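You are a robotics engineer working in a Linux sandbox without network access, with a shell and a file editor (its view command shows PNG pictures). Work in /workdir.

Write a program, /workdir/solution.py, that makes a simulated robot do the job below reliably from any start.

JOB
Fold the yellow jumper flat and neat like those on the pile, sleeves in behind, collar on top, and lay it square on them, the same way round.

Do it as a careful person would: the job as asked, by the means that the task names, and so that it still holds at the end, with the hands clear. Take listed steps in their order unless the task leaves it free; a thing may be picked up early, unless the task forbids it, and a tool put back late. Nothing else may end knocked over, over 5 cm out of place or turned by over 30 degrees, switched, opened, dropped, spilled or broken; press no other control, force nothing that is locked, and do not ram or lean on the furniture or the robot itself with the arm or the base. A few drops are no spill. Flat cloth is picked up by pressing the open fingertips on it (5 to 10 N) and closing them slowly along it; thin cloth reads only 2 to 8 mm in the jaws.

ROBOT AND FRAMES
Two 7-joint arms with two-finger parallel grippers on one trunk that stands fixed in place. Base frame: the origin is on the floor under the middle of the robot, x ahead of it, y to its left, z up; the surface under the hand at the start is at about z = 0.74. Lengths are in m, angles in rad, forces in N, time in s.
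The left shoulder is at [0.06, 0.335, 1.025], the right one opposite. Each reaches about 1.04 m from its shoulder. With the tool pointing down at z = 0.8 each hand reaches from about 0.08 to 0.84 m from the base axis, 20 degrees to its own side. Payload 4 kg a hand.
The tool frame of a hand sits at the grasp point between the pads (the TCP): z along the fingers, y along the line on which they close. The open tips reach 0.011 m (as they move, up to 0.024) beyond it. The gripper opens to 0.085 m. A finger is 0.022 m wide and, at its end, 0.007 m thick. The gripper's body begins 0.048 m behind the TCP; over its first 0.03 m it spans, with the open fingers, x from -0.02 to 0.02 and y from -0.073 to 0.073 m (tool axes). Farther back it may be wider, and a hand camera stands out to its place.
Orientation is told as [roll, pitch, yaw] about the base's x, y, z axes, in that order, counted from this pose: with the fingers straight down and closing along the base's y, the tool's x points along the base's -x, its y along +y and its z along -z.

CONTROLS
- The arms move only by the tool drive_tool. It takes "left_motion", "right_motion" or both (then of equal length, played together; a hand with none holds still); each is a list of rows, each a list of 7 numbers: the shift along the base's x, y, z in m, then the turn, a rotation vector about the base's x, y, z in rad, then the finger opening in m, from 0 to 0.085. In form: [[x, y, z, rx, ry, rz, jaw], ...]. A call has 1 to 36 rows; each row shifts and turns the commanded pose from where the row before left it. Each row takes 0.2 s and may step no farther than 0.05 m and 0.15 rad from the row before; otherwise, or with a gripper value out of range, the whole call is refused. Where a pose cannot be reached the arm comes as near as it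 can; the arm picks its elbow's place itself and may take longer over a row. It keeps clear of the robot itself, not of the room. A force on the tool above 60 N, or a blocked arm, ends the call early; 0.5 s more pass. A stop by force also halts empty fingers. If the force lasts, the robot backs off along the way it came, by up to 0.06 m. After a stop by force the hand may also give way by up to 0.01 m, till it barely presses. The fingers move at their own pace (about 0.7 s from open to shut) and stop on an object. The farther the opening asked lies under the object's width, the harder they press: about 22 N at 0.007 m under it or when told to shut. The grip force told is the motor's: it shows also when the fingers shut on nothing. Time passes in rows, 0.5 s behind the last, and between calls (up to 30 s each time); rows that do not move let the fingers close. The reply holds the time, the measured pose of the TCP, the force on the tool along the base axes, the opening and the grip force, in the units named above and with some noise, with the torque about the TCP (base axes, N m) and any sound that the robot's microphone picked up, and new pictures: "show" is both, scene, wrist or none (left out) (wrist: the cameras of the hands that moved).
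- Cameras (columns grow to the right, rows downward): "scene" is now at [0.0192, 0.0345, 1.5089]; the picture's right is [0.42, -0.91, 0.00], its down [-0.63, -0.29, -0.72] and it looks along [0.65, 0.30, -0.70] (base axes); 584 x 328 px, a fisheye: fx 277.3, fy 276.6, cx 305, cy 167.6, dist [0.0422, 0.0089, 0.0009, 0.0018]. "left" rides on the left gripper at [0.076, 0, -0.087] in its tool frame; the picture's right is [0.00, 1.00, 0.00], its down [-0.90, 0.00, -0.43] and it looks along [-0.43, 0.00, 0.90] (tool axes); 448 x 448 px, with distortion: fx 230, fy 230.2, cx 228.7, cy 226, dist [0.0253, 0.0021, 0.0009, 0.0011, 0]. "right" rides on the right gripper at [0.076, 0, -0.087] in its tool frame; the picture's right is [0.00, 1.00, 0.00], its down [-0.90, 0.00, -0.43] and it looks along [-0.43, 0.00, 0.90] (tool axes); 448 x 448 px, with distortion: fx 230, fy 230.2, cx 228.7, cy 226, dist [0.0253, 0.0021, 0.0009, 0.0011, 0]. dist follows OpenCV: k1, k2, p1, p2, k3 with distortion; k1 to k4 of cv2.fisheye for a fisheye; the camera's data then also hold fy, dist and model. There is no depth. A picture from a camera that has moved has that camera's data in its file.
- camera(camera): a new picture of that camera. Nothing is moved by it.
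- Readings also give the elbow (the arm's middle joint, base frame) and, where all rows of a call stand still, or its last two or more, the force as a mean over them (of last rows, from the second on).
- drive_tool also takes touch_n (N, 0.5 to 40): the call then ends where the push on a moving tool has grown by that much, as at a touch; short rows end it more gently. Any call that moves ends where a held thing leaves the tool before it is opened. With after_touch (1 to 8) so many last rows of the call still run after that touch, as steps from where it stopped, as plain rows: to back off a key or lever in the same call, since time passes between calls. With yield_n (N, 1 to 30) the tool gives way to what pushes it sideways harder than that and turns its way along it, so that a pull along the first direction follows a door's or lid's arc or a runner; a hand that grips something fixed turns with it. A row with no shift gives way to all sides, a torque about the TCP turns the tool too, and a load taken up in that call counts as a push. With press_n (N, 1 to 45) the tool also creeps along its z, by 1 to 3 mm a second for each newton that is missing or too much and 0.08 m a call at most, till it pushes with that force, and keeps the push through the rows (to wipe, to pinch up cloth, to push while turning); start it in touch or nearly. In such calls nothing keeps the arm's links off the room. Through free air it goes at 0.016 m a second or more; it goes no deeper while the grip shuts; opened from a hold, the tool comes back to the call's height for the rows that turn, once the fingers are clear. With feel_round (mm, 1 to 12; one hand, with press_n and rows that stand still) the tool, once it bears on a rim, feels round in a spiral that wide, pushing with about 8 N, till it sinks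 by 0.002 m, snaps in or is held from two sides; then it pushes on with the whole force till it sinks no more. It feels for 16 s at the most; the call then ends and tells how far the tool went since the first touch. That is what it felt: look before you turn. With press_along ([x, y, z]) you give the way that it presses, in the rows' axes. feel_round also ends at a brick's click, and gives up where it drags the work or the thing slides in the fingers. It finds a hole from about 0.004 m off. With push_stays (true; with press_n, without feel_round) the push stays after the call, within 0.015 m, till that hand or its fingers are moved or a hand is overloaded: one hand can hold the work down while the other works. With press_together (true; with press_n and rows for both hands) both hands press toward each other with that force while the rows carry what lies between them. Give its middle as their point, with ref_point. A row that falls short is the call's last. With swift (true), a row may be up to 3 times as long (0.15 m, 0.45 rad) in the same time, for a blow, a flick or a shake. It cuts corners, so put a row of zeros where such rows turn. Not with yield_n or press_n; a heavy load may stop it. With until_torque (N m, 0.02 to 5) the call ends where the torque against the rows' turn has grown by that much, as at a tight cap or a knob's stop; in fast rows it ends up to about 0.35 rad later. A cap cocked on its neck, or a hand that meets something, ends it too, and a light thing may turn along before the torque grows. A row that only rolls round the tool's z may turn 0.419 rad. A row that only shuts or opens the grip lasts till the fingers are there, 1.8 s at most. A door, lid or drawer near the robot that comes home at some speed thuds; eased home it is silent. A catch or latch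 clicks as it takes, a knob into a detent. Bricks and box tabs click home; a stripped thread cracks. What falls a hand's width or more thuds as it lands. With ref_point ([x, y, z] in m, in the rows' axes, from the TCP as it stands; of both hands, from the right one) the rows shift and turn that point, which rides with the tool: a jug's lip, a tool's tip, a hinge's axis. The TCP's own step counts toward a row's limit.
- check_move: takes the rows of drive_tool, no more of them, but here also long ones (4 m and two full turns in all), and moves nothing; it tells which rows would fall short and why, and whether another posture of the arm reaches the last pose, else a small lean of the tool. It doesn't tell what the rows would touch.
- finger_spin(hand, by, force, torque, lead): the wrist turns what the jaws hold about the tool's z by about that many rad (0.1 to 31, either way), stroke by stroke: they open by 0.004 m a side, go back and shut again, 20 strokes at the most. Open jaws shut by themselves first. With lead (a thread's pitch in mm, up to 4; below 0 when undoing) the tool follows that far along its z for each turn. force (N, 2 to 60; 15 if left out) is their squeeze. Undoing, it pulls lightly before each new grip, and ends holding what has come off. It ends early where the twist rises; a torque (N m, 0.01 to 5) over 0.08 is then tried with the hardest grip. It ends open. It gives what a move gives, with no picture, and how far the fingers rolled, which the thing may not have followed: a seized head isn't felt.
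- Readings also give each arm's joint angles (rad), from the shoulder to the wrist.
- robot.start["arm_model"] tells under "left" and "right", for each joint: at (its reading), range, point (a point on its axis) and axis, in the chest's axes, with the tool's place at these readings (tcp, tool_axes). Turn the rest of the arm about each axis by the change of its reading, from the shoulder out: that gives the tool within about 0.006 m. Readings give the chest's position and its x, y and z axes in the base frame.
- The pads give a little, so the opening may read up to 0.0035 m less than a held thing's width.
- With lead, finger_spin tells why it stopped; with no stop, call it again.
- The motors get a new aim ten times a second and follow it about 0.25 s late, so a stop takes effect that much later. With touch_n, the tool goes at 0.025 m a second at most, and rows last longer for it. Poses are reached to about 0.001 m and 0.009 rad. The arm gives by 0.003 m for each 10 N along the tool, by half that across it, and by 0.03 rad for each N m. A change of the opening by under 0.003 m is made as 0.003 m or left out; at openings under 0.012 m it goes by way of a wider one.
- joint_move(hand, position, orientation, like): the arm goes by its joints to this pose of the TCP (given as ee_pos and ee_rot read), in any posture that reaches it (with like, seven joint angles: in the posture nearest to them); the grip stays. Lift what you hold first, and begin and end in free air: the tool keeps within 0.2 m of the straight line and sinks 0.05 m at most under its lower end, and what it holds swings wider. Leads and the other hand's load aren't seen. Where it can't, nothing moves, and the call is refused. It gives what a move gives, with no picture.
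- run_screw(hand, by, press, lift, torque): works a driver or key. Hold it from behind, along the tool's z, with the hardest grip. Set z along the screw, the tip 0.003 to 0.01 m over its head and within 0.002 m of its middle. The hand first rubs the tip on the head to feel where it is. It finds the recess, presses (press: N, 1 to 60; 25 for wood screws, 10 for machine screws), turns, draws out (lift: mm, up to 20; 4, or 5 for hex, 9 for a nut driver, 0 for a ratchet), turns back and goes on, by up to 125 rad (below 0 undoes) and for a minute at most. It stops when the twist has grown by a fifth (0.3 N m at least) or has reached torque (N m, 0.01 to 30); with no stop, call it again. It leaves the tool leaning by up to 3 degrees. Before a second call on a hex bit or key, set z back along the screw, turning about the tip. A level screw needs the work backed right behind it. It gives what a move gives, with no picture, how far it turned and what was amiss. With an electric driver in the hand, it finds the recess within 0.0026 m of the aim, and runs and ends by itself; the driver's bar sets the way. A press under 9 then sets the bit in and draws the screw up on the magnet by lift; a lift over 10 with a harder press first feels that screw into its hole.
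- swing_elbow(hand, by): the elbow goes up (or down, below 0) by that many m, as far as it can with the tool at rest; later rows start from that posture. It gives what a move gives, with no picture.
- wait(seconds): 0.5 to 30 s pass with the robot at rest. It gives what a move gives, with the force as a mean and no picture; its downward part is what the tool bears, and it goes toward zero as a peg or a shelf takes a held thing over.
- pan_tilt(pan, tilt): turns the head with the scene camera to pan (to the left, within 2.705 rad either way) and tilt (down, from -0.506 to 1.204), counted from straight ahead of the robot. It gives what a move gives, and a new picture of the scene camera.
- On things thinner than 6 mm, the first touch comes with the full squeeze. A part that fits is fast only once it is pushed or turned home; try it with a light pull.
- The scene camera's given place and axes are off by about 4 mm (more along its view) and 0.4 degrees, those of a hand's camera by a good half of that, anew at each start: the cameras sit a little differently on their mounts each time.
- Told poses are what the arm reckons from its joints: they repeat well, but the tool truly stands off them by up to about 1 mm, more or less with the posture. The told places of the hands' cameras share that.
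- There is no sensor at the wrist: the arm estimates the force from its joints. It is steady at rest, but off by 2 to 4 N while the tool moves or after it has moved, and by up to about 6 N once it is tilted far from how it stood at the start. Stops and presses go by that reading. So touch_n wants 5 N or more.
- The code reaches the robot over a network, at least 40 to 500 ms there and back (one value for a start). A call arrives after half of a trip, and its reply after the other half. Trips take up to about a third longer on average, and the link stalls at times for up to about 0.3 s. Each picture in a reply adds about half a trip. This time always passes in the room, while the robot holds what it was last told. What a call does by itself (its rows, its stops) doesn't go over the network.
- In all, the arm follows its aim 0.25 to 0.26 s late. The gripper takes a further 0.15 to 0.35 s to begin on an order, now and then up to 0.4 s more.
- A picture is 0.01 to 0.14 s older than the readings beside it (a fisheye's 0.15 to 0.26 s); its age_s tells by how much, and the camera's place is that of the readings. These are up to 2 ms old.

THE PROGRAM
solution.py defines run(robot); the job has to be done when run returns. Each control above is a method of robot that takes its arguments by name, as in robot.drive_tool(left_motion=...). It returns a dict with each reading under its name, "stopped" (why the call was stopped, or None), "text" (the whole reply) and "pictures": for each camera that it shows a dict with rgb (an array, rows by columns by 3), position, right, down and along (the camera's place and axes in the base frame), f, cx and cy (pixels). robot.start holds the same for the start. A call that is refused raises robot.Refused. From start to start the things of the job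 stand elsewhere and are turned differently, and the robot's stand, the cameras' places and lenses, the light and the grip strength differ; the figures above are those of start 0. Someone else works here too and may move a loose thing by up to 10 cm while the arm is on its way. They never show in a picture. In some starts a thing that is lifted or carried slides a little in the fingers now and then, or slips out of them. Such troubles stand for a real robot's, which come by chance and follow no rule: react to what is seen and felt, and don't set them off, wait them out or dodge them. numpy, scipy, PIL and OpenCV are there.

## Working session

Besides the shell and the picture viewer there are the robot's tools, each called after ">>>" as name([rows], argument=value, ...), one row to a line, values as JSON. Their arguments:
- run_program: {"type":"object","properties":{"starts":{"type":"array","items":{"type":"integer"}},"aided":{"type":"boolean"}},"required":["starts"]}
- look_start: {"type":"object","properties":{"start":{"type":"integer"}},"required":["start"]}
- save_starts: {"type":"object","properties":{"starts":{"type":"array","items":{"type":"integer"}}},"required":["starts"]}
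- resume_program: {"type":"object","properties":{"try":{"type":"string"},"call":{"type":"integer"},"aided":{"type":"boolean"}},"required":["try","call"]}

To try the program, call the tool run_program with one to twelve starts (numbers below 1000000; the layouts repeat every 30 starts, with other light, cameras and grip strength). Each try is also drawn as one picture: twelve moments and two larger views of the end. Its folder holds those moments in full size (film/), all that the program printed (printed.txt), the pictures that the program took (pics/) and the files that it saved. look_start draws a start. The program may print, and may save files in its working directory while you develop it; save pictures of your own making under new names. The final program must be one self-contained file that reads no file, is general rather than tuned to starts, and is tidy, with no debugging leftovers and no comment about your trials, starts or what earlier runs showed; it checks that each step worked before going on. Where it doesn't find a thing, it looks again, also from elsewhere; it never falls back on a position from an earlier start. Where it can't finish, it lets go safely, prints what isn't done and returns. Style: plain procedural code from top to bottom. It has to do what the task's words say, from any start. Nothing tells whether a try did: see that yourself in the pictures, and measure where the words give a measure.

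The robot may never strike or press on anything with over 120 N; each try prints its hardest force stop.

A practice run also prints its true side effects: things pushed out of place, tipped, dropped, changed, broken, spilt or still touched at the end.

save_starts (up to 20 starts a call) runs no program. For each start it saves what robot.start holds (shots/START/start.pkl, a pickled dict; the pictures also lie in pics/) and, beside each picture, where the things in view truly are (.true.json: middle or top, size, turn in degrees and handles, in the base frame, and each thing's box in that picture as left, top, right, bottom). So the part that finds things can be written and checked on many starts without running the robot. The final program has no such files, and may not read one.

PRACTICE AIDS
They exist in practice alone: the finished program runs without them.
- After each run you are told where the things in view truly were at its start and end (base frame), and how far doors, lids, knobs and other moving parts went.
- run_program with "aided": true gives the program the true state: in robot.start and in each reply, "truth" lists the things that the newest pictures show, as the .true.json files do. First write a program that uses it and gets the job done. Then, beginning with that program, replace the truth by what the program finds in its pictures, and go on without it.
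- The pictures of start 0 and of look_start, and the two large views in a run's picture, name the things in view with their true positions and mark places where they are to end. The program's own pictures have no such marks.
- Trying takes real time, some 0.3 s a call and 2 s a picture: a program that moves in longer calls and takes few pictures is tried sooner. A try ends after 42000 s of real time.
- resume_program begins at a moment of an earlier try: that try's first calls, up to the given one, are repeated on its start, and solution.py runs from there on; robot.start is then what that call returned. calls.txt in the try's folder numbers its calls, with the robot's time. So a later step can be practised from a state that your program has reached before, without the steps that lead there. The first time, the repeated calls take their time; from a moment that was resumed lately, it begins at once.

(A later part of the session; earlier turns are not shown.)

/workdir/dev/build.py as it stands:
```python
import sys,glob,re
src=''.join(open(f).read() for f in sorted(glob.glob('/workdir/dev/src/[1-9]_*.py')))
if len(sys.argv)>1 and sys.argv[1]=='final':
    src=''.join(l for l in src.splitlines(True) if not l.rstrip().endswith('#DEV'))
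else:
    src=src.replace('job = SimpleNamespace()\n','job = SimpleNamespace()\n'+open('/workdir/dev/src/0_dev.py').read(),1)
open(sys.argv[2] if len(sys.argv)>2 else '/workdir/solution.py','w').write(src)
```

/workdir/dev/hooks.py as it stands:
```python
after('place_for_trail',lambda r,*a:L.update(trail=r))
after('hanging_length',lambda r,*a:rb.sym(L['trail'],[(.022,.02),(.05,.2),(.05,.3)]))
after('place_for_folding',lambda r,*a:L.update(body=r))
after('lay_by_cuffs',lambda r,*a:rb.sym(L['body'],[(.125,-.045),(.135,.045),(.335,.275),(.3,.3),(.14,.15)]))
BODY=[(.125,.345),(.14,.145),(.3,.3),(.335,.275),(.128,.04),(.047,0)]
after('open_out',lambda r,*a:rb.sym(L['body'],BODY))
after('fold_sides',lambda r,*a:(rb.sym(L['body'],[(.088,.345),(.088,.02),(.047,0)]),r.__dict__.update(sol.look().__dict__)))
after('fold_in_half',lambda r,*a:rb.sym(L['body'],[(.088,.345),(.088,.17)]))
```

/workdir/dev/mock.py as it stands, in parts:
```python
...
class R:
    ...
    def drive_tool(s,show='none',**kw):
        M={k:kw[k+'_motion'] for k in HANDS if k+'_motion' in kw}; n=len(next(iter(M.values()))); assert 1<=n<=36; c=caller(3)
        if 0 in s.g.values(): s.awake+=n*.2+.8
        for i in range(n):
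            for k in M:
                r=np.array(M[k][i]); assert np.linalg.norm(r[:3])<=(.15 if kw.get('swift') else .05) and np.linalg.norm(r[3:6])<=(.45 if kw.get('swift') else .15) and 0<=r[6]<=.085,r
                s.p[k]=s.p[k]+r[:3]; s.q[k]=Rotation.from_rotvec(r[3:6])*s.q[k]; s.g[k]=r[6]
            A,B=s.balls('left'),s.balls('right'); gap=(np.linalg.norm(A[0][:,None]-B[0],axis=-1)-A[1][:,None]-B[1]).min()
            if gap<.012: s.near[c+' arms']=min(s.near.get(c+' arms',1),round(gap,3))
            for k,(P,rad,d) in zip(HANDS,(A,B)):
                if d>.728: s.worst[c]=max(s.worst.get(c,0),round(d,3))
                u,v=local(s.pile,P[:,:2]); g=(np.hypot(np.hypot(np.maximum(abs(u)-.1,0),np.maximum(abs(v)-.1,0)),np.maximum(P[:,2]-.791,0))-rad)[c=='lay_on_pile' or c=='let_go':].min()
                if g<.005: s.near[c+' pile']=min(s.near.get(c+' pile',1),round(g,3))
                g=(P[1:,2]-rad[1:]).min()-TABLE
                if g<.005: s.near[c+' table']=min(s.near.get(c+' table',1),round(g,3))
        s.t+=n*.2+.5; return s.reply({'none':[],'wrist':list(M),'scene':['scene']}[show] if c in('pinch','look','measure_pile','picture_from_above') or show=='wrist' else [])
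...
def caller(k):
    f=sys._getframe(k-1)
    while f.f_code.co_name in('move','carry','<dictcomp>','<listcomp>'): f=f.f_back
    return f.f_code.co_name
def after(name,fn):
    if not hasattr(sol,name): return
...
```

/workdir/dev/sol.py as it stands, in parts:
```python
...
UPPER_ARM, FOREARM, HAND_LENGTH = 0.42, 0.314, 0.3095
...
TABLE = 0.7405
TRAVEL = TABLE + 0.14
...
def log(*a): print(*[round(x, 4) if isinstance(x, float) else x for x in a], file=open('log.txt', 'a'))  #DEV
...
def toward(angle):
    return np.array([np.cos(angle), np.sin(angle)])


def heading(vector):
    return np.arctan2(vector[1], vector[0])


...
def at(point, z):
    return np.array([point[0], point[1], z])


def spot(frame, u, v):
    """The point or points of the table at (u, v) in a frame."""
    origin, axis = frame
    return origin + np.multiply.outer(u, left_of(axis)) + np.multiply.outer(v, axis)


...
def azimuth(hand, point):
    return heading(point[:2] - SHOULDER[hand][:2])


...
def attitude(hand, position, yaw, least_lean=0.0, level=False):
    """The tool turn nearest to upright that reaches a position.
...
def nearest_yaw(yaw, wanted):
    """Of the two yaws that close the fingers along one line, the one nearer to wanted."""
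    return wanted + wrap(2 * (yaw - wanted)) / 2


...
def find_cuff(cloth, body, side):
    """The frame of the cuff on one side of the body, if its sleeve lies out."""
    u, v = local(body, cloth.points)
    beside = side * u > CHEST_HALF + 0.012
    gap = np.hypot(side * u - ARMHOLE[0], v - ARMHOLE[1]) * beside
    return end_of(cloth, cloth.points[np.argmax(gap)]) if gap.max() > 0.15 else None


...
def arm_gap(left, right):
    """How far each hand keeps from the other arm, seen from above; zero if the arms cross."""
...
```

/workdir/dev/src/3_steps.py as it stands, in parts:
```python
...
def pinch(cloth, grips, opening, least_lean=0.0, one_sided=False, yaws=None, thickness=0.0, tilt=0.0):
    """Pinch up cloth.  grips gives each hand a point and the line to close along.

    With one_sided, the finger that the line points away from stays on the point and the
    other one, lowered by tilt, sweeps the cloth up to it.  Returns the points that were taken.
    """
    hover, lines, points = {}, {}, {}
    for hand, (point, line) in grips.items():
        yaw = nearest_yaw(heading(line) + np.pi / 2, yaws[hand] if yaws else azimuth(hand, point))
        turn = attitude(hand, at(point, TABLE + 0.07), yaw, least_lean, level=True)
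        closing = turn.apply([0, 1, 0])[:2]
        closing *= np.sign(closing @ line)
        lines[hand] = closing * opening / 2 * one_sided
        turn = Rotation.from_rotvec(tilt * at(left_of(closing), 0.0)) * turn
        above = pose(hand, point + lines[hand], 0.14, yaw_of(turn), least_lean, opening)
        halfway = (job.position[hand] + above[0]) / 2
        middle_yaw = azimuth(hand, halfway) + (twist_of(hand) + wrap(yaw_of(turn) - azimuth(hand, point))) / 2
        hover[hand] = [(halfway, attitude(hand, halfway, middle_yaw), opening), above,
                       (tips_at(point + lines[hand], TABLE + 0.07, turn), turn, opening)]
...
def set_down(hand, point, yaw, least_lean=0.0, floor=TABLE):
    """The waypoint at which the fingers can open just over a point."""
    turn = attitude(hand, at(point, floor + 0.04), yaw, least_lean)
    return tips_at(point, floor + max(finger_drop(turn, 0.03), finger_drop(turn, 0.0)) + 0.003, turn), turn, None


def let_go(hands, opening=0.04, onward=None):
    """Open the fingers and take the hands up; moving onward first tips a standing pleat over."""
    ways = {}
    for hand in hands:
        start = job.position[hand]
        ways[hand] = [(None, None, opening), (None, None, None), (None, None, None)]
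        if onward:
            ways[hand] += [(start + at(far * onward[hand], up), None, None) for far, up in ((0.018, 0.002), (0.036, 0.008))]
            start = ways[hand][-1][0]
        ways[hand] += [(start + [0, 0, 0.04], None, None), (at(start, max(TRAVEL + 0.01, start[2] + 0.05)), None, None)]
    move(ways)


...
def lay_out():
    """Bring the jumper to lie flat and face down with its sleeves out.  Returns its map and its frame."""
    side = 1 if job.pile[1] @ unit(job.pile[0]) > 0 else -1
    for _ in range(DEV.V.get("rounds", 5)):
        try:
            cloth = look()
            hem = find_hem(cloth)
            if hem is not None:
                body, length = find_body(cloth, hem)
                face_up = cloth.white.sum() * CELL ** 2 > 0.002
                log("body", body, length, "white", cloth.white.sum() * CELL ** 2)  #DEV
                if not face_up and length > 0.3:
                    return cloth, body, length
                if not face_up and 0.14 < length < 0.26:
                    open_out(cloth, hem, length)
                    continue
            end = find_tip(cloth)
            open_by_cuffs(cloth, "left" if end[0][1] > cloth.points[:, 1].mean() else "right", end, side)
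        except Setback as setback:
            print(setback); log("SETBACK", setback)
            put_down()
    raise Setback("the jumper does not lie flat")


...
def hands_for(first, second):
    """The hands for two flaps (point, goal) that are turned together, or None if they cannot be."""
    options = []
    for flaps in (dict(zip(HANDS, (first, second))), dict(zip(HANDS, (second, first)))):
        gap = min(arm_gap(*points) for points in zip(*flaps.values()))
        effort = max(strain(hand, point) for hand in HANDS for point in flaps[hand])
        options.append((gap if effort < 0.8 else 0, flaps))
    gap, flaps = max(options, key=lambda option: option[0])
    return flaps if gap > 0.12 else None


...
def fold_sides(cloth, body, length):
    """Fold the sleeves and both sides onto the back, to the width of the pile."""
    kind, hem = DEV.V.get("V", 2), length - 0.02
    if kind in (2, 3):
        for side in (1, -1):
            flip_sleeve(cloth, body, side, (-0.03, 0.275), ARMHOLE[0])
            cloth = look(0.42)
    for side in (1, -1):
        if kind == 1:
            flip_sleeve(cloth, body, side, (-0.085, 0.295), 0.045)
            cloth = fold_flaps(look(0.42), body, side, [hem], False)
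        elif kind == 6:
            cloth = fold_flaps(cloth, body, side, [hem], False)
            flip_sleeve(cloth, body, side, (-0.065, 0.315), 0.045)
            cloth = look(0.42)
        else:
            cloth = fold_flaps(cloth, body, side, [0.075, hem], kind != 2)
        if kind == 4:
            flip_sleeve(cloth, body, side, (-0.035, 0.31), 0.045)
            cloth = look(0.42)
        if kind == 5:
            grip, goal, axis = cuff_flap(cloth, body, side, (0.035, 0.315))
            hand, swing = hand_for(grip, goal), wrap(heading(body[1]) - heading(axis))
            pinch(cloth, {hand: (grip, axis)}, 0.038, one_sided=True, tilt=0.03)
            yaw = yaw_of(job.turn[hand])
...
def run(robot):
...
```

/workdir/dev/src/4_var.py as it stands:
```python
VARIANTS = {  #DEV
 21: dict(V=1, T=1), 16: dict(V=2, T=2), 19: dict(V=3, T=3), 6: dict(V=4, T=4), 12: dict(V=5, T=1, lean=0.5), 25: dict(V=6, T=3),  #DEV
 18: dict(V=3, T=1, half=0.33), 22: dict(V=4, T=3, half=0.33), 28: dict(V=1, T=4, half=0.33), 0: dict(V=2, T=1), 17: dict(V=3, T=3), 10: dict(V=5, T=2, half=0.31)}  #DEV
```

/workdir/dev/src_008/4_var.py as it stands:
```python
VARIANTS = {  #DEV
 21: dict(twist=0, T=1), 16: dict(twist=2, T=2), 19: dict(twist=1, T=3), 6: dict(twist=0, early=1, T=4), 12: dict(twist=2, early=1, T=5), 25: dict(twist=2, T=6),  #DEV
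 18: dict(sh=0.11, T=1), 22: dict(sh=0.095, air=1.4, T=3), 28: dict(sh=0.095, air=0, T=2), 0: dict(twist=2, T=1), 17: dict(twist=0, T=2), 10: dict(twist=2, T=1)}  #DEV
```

```bash
cd /workdir; python3 - <<'E'
p='/workdir/dev/src/3_steps.py'; s=open(p).read()
s=s.replace('''                if not face_up and length > 0.3:
                    return cloth, body, length
                if not face_up and 0.14 < length < 0.26:
''','''                spread = all(find_cuff(cloth, (spot(hem, 0, -0.06), -hem[1]) if length < 0.26 else body, s) for s in (1, -1))
                if spread and not face_up and length > 0.3:
                    return cloth, body, length
                if spread and not face_up and 0.14 < length < 0.26:
''')
open(p,'w').write(s)
E
python3 dev/build.py dev dev/sol.py;python3 dev/mock.py 21 16 19 6 12 25 18 22 28 0 17 10 2>&1 | tail -30
```

```text
real 5
21 t 217 held 77 far {'let_go': 0.76, 'park': 0.729, 'pinch': 0.747} near {}
real 10
16 t 256 held 88 far {'let_go': 0.76, 'park': 0.729, 'pinch': 0.737} near {}
real 15
19 t 217 held 78 far {'let_go': 0.758, 'pinch': 0.737} near {'pinch arms': -0.008}
real 20
6 t 219 held 78 far {'let_go': 0.755} near {'pinch arms': 0.0}
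real 26
12 t 231 held 78 far {'let_go': 0.756, 'pinch': 0.754} near {'pinch arms': -0.064, 'turn_over arms': -0.035, 'let_go arms': -0.029}
real 31
25 t 215 held 76 far {'let_go': 0.76} near {}
real 36
18 t 236 held 82 far {'let_go': 0.749} near {}
real 41
22 t 221 held 78 far {'let_go': 0.752} near {'pinch pile': -0.001, 'pinch arms': -0.006}
real 46
28 t 220 held 77 far {'let_go': 0.76, 'park': 0.734} near {'pinch pile': -0.001}
the jumper does not lie flat
real 53
0 t 236 held 150 far {'let_go': 0.734} near {}
real 58
17 t 211 held 76 far {} near {}
real 64
10 t 259 held 83 far {'let_go': 0.759, 'park': 0.729, 'pinch': 0.73} near {}
```

```bash
cd /workdir; python3 - <<'E'
p='/workdir/dev/src/3_steps.py'; s=open(p).read()
s=s.replace('''        turn = attitude(hand, at(point, TABLE + 0.07), yaw, least_lean, level=True)
        closing''','''        turn = attitude(hand, at(point + line * (opening / 2 + HAND_LENGTH * tilt), TABLE + 0.07), yaw, least_lean, level=True)
        closing''')
s=s.replace('''    turn = attitude(hand, at(point, floor + 0.04), yaw, least_lean)
    return tips_at''','''    turn = attitude(hand, at(point + 0.03 * toward(azimuth(hand, point)), floor + 0.06), yaw, least_lean)
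    return tips_at''')
s=s.replace('''        ways[hand] += [(start + [0, 0, 0.04], None, None), (at(start, max(TRAVEL + 0.01, start[2] + 0.05)), None, None)]
''','''        clear = start + [0, 0, max(TRAVEL + 0.01 - start[2], 0.06)] - 0.03 * at(toward(azimuth(hand, start)), 0)
        ways[hand] += [(start + [0, 0, 0.04], None, None), (clear, None, None)]
''')
open(p,'w').write(s)
p='/workdir/dev/mock.py'; s=open(p).read()
s=s.replace('''    return f.f_code.co_name
''','''    n=f.f_code.co_name
    while f.f_code.co_name in('pinch','turn_over','let_go','pinch_ends'): f=f.f_back
    return n if n==f.f_code.co_name else f.f_code.co_name+'.'+n
''').replace("[c=='lay_on_pile' or c=='let_go':]","[c.startswith('lay_on_pile'):]")
open(p,'w').write(s)
E
python3 dev/build.py dev dev/sol.py;python3 dev/mock.py 21 16 19 6 12 25 18 22 28 17 10 2>&1 | grep -v real
```

```text
21 t 216 held 78 far {} near {}
16 t 255 held 88 far {} near {}
19 t 217 held 78 far {} near {'fold_flaps.pinch arms': -0.006, 'fold_flaps.turn_over arms': 0.012}
6 t 218 held 78 far {} near {'fold_flaps.pinch arms': 0.001}
12 t 231 held 78 far {} near {'fold_flaps.pinch arms': -0.058, 'fold_flaps.turn_over arms': -0.048, 'fold_flaps.let_go arms': -0.019}
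25 t 214 held 76 far {} near {}
18 t 236 held 82 far {} near {}
22 t 220 held 78 far {} near {'open_by_cuffs.pinch pile': -0.001, 'fold_flaps.pinch arms': -0.0}
28 t 219 held 77 far {} near {'open_by_cuffs.pinch pile': -0.001}
17 t 210 held 76 far {} near {}
10 t 259 held 82 far {} near {}
```

```bash
cd /workdir; python3 - <<'E'
p='/workdir/dev/src/3_steps.py'; s=open(p).read()
s=s.replace('''        gap = min(arm_gap(*points) for points in zip(*flaps.values()))
''','''        wrists = {hand: [point + HAND_LENGTH * attitude(hand, at(point, TABLE + 0.07), nearest_yaw(heading(flap[0] - flap[1]) + np.pi / 2, azimuth(hand, point)), level=True).apply([0, 0, 1])[:2] for point in flap] for hand, flap in flaps.items()}
        gap = min(arm_gap(*points) for points in zip(*wrists.values()))
''').replace("return flaps if gap > 0.12 else None","log('together', gap); return flaps if gap > 0.125 else None")
open(p,'w').write(s)
E
python3 dev/build.py dev dev/sol.py; for s in 19 6 12 18 22 17 10 21 16 25 28; do python3 - $s <<'E'
import sys,re,subprocess
s=open('/workdir/dev/sol.py').read()
open('/workdir/dev/sol.py','w').write(s.replace('DEV.V.get("V", 2)','3'))
print(subprocess.run(['python3','dev/mock.py',sys.argv[1]],capture_output=True,text=True).stdout.split('\n')[-2],re.findall('together (.*)',open('/tmp/mock/log.txt').read()))
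E
done
```

```text
19 t 234 held 83 far {} near {} ['0.0478', '0.1594']
6 t 234 held 82 far {} near {} ['0.0857', '0.1889']
12 t 250 held 86 far {} near {} ['0.0332', '0.0698']
18 t 256 held 87 far {} near {} ['0', '0.1158']
22 t 236 held 83 far {} near {'open_by_cuffs.pinch pile': -0.001} ['0.0621', '0.1723']
17 t 210 held 76 far {} near {} ['0.1544', '0.1442']
10 t 262 held 86 far {} near {} ['0.0085', '0.0392']
21 t 234 held 83 far {} near {} ['0.0572', '0.159']
16 t 235 held 83 far {} near {} ['0.0573', '0.1593']
25 t 230 held 81 far {} near {} ['0.1974', '0.1229']
28 t 256 held 87 far {} near {'open_by_cuffs.pinch pile': -0.001} ['0', '0.1181']
```

```bash
cd /workdir; sed -i 's/cloth = fold_flaps(cloth, body, side, \[0.075, hem\], kind != 2)/cloth = fold_flaps(cloth, body, side, [0.075, hem] if kind != 3 else [hem, 0.075], kind != 2)/' dev/src/3_steps.py; sed -i 's/ 0: dict(V=2, T=1)/ 1: dict(V=2, T=1)/' dev/src/4_var.py; python3 dev/build.py dev dev/sol.py; python3 dev/mock.py 1 19; python3 dev/build.py
```

```text
real 6
1 t 257 held 85 far {} near {}
real 11
19 t 234 held 83 far {} near {}
```

>>> run_program(starts=[21,16,19,6,12,25,18,22,28,1,17,10])

```text
start 21: the program ran to its end; ended at 379 s after 140 calls; force stops 0; side effects: none; picture: runs/009_start21/film.png
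truly, at the start (base frame, m): yellow jumper middle [0.48, 0.013, 0.764], its own corners (two of the hem, then the upper outer ends) [[0.52, 0.103, 0.745], [0.542, -0.094, 0.743], [0.492, -0.035, 0.749], [0.427, 0.023, 0.743]], the middle of its top edge [0.55, 0.018, 0.741], 20% lying open; folded yellow jumper middle [0.439, -0.401, 0.778], turned -93.0 degrees; folded yellow jumper middle [0.448, -0.393, 0.753], turned -95.0 degrees
truly, at the end (base frame, m): yellow jumper middle [0.412, -0.384, 0.803], its own corners (two of the hem, then the upper outer ends) [[0.362, -0.501, 0.804], [0.474, -0.325, 0.808], [0.421, -0.399, 0.808], [0.46, -0.294, 0.805]], the middle of its top edge [0.487, -0.425, 0.798], 25% lying open; folded yellow jumper middle [0.439, -0.401, 0.778], turned -93.0 degrees; folded yellow jumper middle [0.448, -0.393, 0.753], turned -95.0 degrees; scarf middle [0.508, -0.8, 0.803], its own corners [[0.736, -0.907, 0.803], [0.742, -0.719, 0.803], [0.284, -0.699, 0.803], [0.278, -0.887, 0.803]], 100% lying open
real 3247

start 16: the program ran to its end; ended at 388 s after 152 calls; force stops 0; side effects: none; picture: runs/009_start16/film.png
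truly, at the start (base frame, m): yellow jumper middle [0.529, -0.02, 0.764], its own corners (two of the hem, then the upper outer ends) [[0.529, 0.078, 0.745], [0.629, -0.093, 0.743], [0.56, -0.059, 0.749], [0.476, -0.033, 0.743]], the middle of its top edge [0.591, 0.013, 0.741], 20% lying open; folded yellow jumper middle [0.505, -0.405, 0.778], turned -86.0 degrees; folded yellow jumper middle [0.509, -0.397, 0.753], turned -89.0 degrees
truly, at the end (base frame, m): yellow jumper middle [0.671, -0.017, 0.749], its own corners (two of the hem, then the upper outer ends) [[0.762, -0.045, 0.758], [0.754, 0.04, 0.773], [0.605, -0.158, 0.75], [0.569, -0.012, 0.752]], the middle of its top edge [0.483, -0.066, 0.742], 54% lying open; folded yellow jumper middle [0.505, -0.405, 0.778], turned -86.0 degrees; folded yellow jumper middle [0.509, -0.397, 0.753], turned -89.0 degrees; scarf middle [0.558, -0.85, 0.803], its own corners [[0.787, -0.957, 0.803], [0.793, -0.769, 0.803], [0.334, -0.749, 0.803], [0.328, -0.937, 0.803]], 100% lying open
a pinch took no cloth
real 2955

start 19: the program ran to its end; ended at 336 s after 151 calls; force stops 0; side effects: none; picture: runs/009_start19/film.png
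truly, at the start (base frame, m): yellow jumper middle [0.503, -0.039, 0.764], its own corners (two of the hem, then the upper outer ends) [[0.53, 0.055, 0.745], [0.579, -0.136, 0.743], [0.522, -0.084, 0.749], [0.449, -0.036, 0.743]], the middle of its top edge [0.572, -0.024, 0.741], 20% lying open; folded yellow jumper middle [0.496, -0.381, 0.778], turned -93.0 degrees; folded yellow jumper middle [0.505, -0.374, 0.753], turned -95.0 degrees
truly, at the end (base frame, m): yellow jumper middle [0.624, 0.109, 0.748], its own corners (two of the hem, then the upper outer ends) [[0.701, 0.032, 0.753], [0.712, 0.103, 0.762], [0.489, 0.083, 0.754], [0.527, 0.157, 0.753]], the middle of its top edge [0.435, 0.144, 0.742], 55% lying open; folded yellow jumper middle [0.496, -0.381, 0.778], turned -93.0 degrees; folded yellow jumper middle [0.505, -0.374, 0.753], turned -95.0 degrees; scarf middle [0.508, -0.8, 0.803], its own corners [[0.737, -0.907, 0.803], [0.743, -0.719, 0.803], [0.284, -0.699, 0.803], [0.278, -0.887, 0.803]], 100% lying open
a move was stopped: stopped in row 1 (left hand): the held thing left the tool; the commanded pose is now the measured one
real 2779

start 6: the program ran to its end; ended at 390 s after 157 calls; force stops 0; side effects: none; picture: runs/009_start6/film.png
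truly, at the start (base frame, m): yellow jumper middle [0.471, 0.032, 0.764], its own corners (two of the hem, then the upper outer ends) [[0.469, 0.13, 0.745], [0.572, -0.039, 0.743], [0.502, -0.006, 0.749], [0.418, 0.018, 0.743]], the middle of its top edge [0.532, 0.066, 0.741], 20% lying open; folded yellow jumper middle [0.471, -0.343, 0.778], turned -113.0 degrees; folded yellow jumper middle [0.474, -0.339, 0.753], turned -116.0 degrees
truly, at the end (base frame, m): yellow jumper middle [0.467, -0.325, 0.805], its own corners (two of the hem, then the upper outer ends) [[0.527, -0.387, 0.797], [0.548, -0.304, 0.799], [0.424, -0.424, 0.787], [0.523, -0.237, 0.803]], the middle of its top edge [0.531, -0.37, 0.814], 25% lying open; folded yellow jumper middle [0.471, -0.343, 0.778], turned -113.0 degrees; folded yellow jumper middle [0.474, -0.339, 0.753], turned -116.0 degrees
real 3505

start 12: the program ran to its end; ended at 471 s after 167 calls; force stops 0; side effects: none; picture: runs/009_start12/film.png
truly, at the start (base frame, m): yellow jumper middle [0.492, -0.015, 0.764], its own corners (two of the hem, then the upper outer ends) [[0.543, 0.069, 0.745], [0.538, -0.129, 0.743], [0.497, -0.063, 0.749], [0.44, 0.003, 0.743]], the middle of its top edge [0.561, -0.019, 0.741], 20% lying open; folded yellow jumper middle [0.465, -0.298, 0.778], turned -84.0 degrees; folded yellow jumper middle [0.467, -0.286, 0.753], turned -86.0 degrees
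truly, at the end (base frame, m): yellow jumper middle [0.435, -0.303, 0.794], its own corners (two of the hem, then the upper outer ends) [[0.505, -0.084, 0.746], [0.439, -0.303, 0.798], [0.485, -0.421, 0.775], [0.422, -0.194, 0.796]], the middle of its top edge [0.526, -0.29, 0.793], 32% lying open; folded yellow jumper middle [0.465, -0.298, 0.778], turned -84.0 degrees; folded yellow jumper middle [0.467, -0.286, 0.753], turned -86.0 degrees
real 3644

start 25: the program ran to its end; ended at 310 s after 122 calls; force stops 0; side effects: none; picture: runs/009_start25/film.png
truly, at the start (base frame, m): yellow jumper middle [0.481, -0.194, 0.764], its own corners (two of the hem, then the upper outer ends) [[0.481, -0.096, 0.745], [0.58, -0.268, 0.743], [0.511, -0.233, 0.749], [0.427, -0.207, 0.743]], the middle of its top edge [0.542, -0.162, 0.741], 20% lying open; folded yellow jumper middle [0.536, -0.477, 0.778], turned -59.0 degrees; folded yellow jumper middle [0.536, -0.46, 0.753], turned -62.0 degrees
truly, at the end (base frame, m): yellow jumper middle [0.611, -0.035, 0.749], its own corners (two of the hem, then the upper outer ends) [[0.738, -0.028, 0.748], [0.674, 0.054, 0.762], [0.581, -0.133, 0.76], [0.476, -0.023, 0.761]], the middle of its top edge [0.46, -0.173, 0.745], 49% lying open; folded yellow jumper middle [0.536, -0.477, 0.778], turned -59.0 degrees; folded yellow jumper middle [0.536, -0.46, 0.753], turned -62.0 degrees
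a pinch took no cloth
real 2629

start 18: the program ran to its end; ended at 361 s after 162 calls; force stops 0; side effects: none; picture: runs/009_start18/film.png
truly, at the start (base frame, m): yellow jumper middle [0.533, -0.012, 0.764], its own corners (two of the hem, then the upper outer ends) [[0.536, 0.086, 0.745], [0.629, -0.089, 0.743], [0.561, -0.052, 0.749], [0.479, -0.022, 0.743]], the middle of its top edge [0.596, 0.019, 0.741], 20% lying open; folded yellow jumper middle [0.476, -0.271, 0.778], turned -87.0 degrees; folded yellow jumper middle [0.48, -0.263, 0.753], turned -90.0 degrees
truly, at the end (base frame, m): yellow jumper middle [0.463, -0.181, 0.785], its own corners (two of the hem, then the upper outer ends) [[0.388, -0.162, 0.776], [0.477, -0.118, 0.747], [0.4, -0.15, 0.748], [0.49, -0.157, 0.757]], the middle of its top edge [0.441, -0.083, 0.746], 25% lying open; folded yellow jumper middle [0.476, -0.272, 0.778], turned -87.0 degrees; folded yellow jumper middle [0.48, -0.263, 0.753], turned -90.0 degrees; scarf middle [0.508, -0.8, 0.803], its own corners [[0.736, -0.907, 0.803], [0.742, -0.719, 0.803], [0.284, -0.699, 0.803], [0.278, -0.887, 0.803]], 100% lying open
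real 2967

start 22: the program ran to its end; ended at 401 s after 156 calls; force stops 0; side effects: none; picture: runs/009_start22/film.png
truly, at the start (base frame, m): yellow jumper middle [0.408, -0.068, 0.764], its own corners (two of the hem, then the upper outer ends) [[0.433, 0.027, 0.745], [0.486, -0.164, 0.743], [0.427, -0.113, 0.749], [0.353, -0.066, 0.743]], the middle of its top edge [0.476, -0.052, 0.741], 20% lying open; folded yellow jumper middle [0.385, -0.313, 0.778], turned -82.0 degrees; folded yellow jumper middle [0.387, -0.299, 0.753], turned -85.0 degrees
truly, at the end (base frame, m): yellow jumper middle [0.302, -0.3, 0.788], its own corners (two of the hem, then the upper outer ends) [[0.257, -0.311, 0.774], [0.228, -0.264, 0.745], [0.231, -0.347, 0.766], [0.242, -0.265, 0.748]], the middle of its top edge [0.243, -0.307, 0.767], 31% lying open; folded yellow jumper middle [0.385, -0.313, 0.778], turned -82.0 degrees; folded yellow jumper middle [0.387, -0.299, 0.753], turned -85.0 degrees
real 3471

start 28: the program ran to its end; ended at 154 s after 66 calls; force stops 0; side effects: none; picture: runs/009_start28/film.png
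truly, at the start (base frame, m): yellow jumper middle [0.544, -0.041, 0.764], its own corners (two of the hem, then the upper outer ends) [[0.562, 0.055, 0.745], [0.628, -0.131, 0.743], [0.567, -0.085, 0.749], [0.489, -0.044, 0.743]], the middle of its top edge [0.611, -0.02, 0.741], 20% lying open; folded yellow jumper middle [0.464, -0.235, 0.778], turned -95.0 degrees; folded yellow jumper middle [0.472, -0.228, 0.753], turned -97.0 degrees
truly, at the end (base frame, m): yellow jumper middle [0.606, 0.206, 0.745], its own corners (two of the hem, then the upper outer ends) [[0.744, 0.537, 0.746], [0.582, -0.105, 0.743], [0.443, 0.08, 0.741], [0.513, 0.388, 0.741]], the middle of its top edge [0.431, 0.242, 0.742], 93% lying open; folded yellow jumper middle [0.463, -0.236, 0.778], turned -94.0 degrees; scarf middle [0.508, -0.8, 0.803], its own corners [[0.737, -0.907, 0.803], [0.743, -0.719, 0.803], [0.284, -0.699, 0.803], [0.278, -0.887, 0.803]], 100% lying open; folded yellow jumper middle [0.472, -0.229, 0.753], turned -97.0 degrees
a pinch took no cloth
real 1483

start 1: the program ran to its end; ended at 442 s after 168 calls; force stops 0; side effects: none; picture: runs/009_start1/film.png
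truly, at the start (base frame, m): yellow jumper middle [0.569, 0.179, 0.764], its own corners (two of the hem, then the upper outer ends) [[0.61, 0.268, 0.745], [0.63, 0.071, 0.743], [0.581, 0.131, 0.748], [0.516, 0.19, 0.743]], the middle of its top edge [0.639, 0.183, 0.741], 20% lying open; folded yellow jumper middle [0.511, -0.242, 0.778], turned -87.0 degrees; folded yellow jumper middle [0.516, -0.234, 0.753], turned -90.0 degrees
truly, at the end (base frame, m): yellow jumper middle [0.49, -0.159, 0.789], its own corners (two of the hem, then the upper outer ends) [[0.443, -0.144, 0.795], [0.505, -0.115, 0.771], [0.457, -0.141, 0.784], [0.519, -0.117, 0.752]], the middle of its top edge [0.442, -0.087, 0.744], 23% lying open; scarf middle [0.558, -0.65, 0.803], its own corners [[0.786, -0.757, 0.803], [0.792, -0.569, 0.803], [0.334, -0.549, 0.803], [0.328, -0.737, 0.803]], 100% lying open; folded yellow jumper middle [0.511, -0.243, 0.778], turned -85.0 degrees; folded yellow jumper middle [0.515, -0.234, 0.753], turned -89.0 degrees
real 3604

start 17: the program ran to its end; ended at 305 s after 135 calls; force stops 0; side effects: none; picture: runs/009_start17/film.png
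truly, at the start (base frame, m): yellow jumper middle [0.619, -0.091, 0.764], its own corners (two of the hem, then the upper outer ends) [[0.642, -0.186, 0.745], [0.505, -0.044, 0.743], [0.58, -0.061, 0.749], [0.667, -0.066, 0.743]], the middle of its top edge [0.567, -0.138, 0.741], 20% lying open; folded yellow jumper middle [0.691, 0.31, 0.778], turned 86.0 degrees; folded yellow jumper middle [0.683, 0.303, 0.753], turned 83.0 degrees
truly, at the end (base frame, m): yellow jumper middle [0.402, -0.017, 0.749], its own corners (two of the hem, then the upper outer ends) [[0.301, 0.026, 0.746], [0.322, -0.077, 0.747], [0.503, 0.016, 0.758], [0.504, -0.042, 0.756]], the middle of its top edge [0.599, -0.003, 0.742], 54% lying open; sealed box of size dots middle [0.27, 0.47, 0.77], turned 95.0 degrees
a hand did not get where it was sent
a pinch took no cloth
real 3478

start 10: the program ran to its end; ended at 412 s after 171 calls; force stops 0; side effects: none; picture: runs/009_start10/film.png
truly, at the start (base frame, m): yellow jumper middle [0.598, 0.134, 0.764], its own corners (two of the hem, then the upper outer ends) [[0.647, 0.219, 0.745], [0.649, 0.021, 0.743], [0.605, 0.085, 0.748], [0.546, 0.149, 0.743]], the middle of its top edge [0.668, 0.132, 0.741], 20% lying open; folded yellow jumper middle [0.593, -0.241, 0.778], turned -63.0 degrees; folded yellow jumper middle [0.593, -0.223, 0.753], turned -66.0 degrees
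truly, at the end (base frame, m): yellow jumper middle [0.539, -0.204, 0.793], its own corners (two of the hem, then the upper outer ends) [[0.56, -0.224, 0.803], [0.553, -0.354, 0.752], [0.647, -0.215, 0.792], [0.498, -0.133, 0.743]], the middle of its top edge [0.594, -0.127, 0.759], 27% lying open; scarf middle [0.608, -0.7, 0.803], its own corners [[0.836, -0.807, 0.803], [0.842, -0.619, 0.803], [0.384, -0.599, 0.803], [0.378, -0.787, 0.803]], 100% lying open
real 3330
```

```bash
cd /workdir; python3 dev/tops.py dev/o.png 009 21,16,19,6,12,25,18,22,28,1,17,10 0.38 316 1:3; for s in 21 16 19 6 12 25 18 22 28 1 17 10; do echo $s $(grep -h '^length\|^body\|SETB' runs/009_start$s/log.txt | sed 's/(array.*))//' | cut -c1-50); done
```

```text
21 length [0.73 0.735 0.73 0.735] body 0.211 white 0.0002 body 0.37 white 0.0004
16 length [0.72 0.73 0.74 0.725] body 0.207 white 0.0 body 0.364 white 0.0001 SETBACK a pinch took no cloth
19 length [0.735 0.74 0.73 0.72 ] body 0.215 white 0.0001 body 0.371 white 0.0003 SETBACK a move was stopped: stopped in row 1 (left
6 length [0.744 0.729 0.734 0.744] body 0.213 white 0.0003 body 0.358 white 0.0004
12 length [0.63 0.615 0.615 0.625] body 0.209 white 0.0002 body 0.369 white 0.0002
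25 length [0.639 0.629 0.624 0.604] body 0.21 white 0.0 body 0.369 white 0.0001 SETBACK a pinch took no cloth
18 length [0.77 0.765 0.765 0.765] body 0.205 white 0.0 body 0.361 white 0.0
22 length [0.796 0.776 0.796 0.781] body 0.214 white 0.0003 body 0.369 white 0.0005
28 length [0.795 0.805 0.815 0.815] body 0.211 white 0.0 body 0.369 white 0.0002 SETBACK a pinch took no cloth
1 length [0.595 0.595 0.62 0.6 ] body 0.21 white 0.0 body 0.368 white 0.0
17 length [0.6 0.585 0.575 0.57 ] length [0.626 0.611 0.606 0.611] body 0.218 white 0.0 SETBACK a hand did not get where it was sent body 0.365 white 0.0001 SETBACK a pinch took no cloth
10 length [0.65 0.66 0.645 0.63 ] body 0.211 white 0.0 body 0.373 white 0.0
```

View /workdir/dev/o.png

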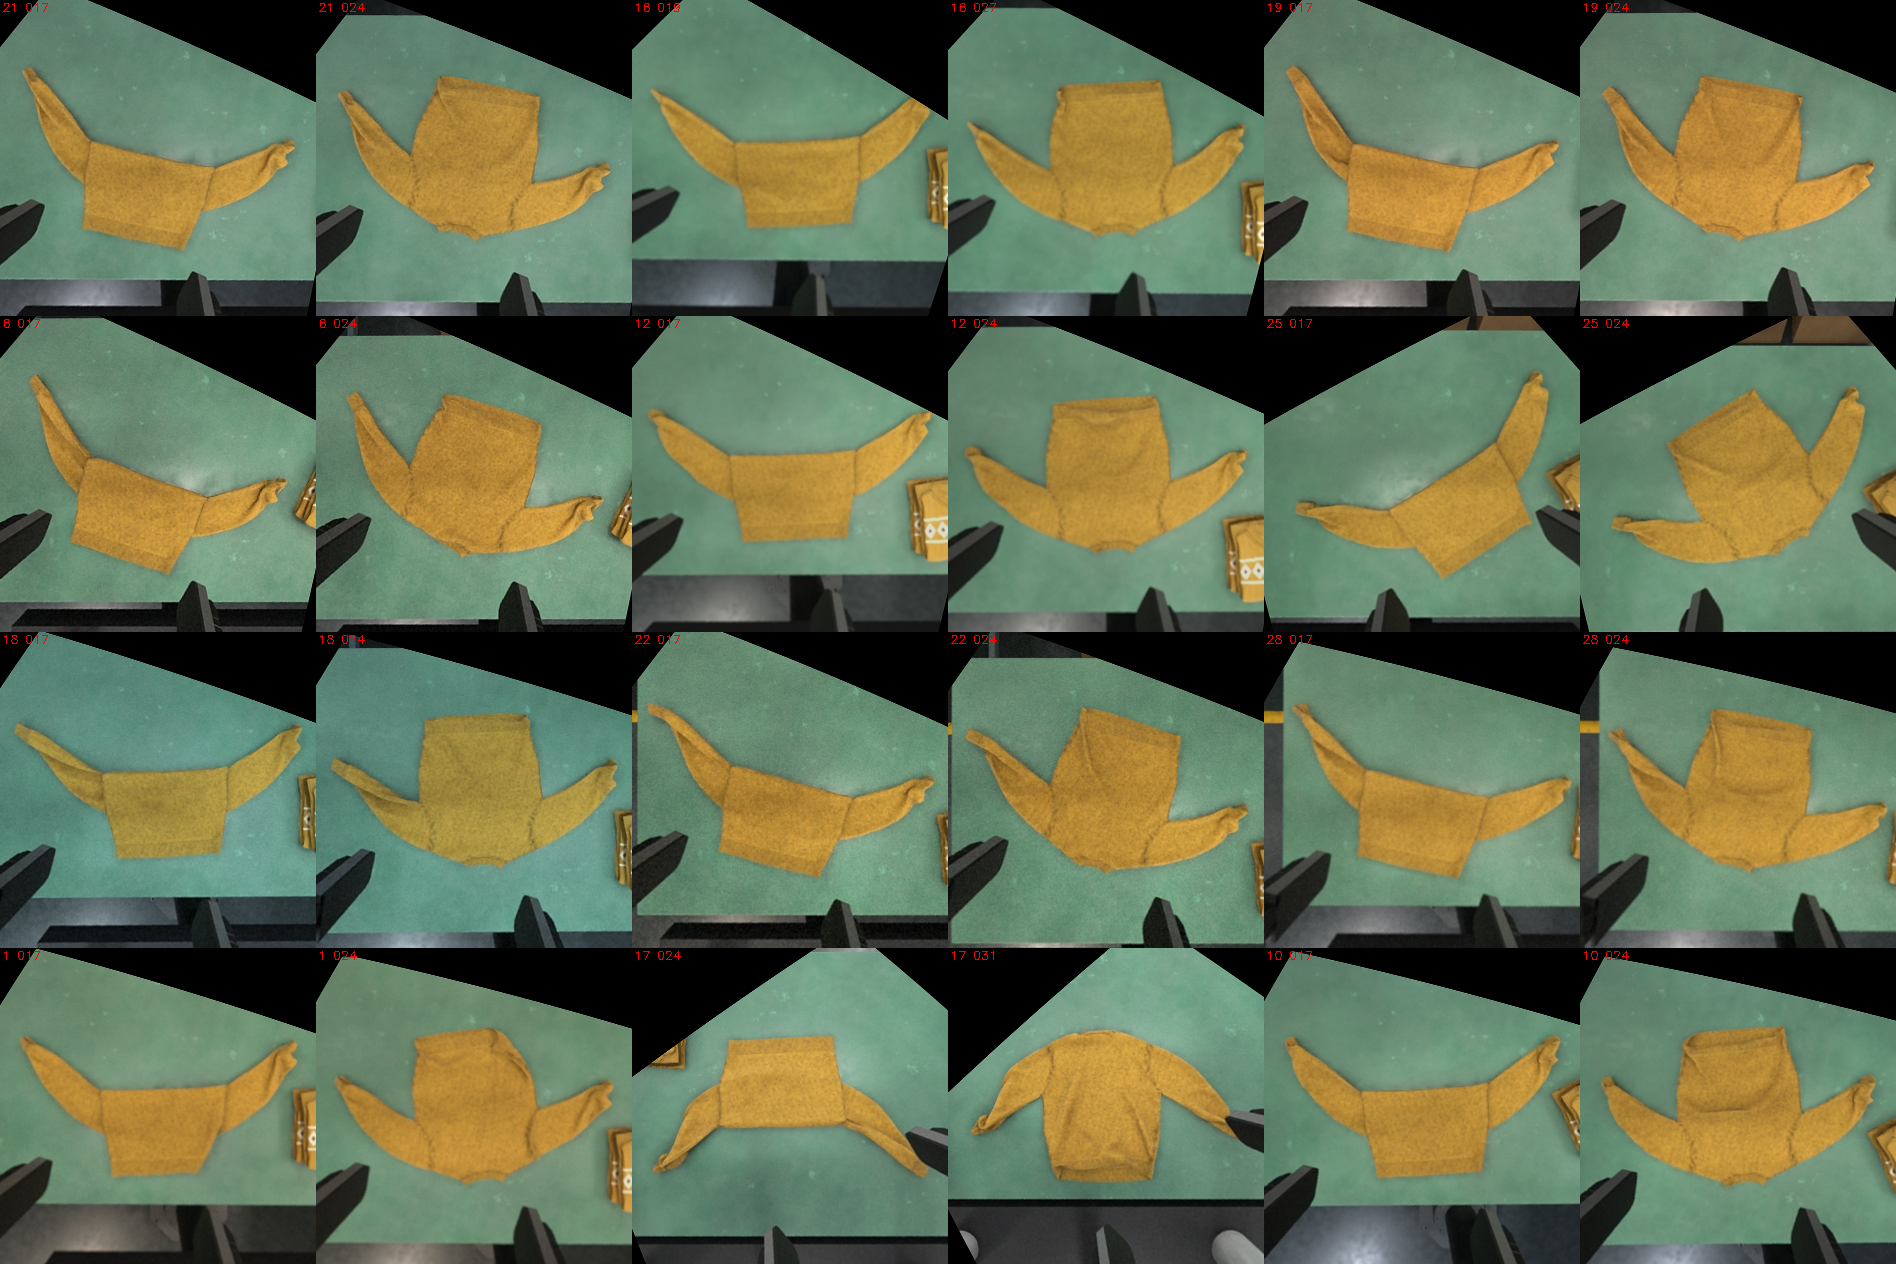

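```bash
cd /workdir; python3 dev/tops.py dev/o.png 009 21,25,16,1,19,18,17 0.22 236 3:; python3 dev/tops.py dev/a.png 009 6,22,12,10 0.22 236 3:
```

```text
(no output)
```

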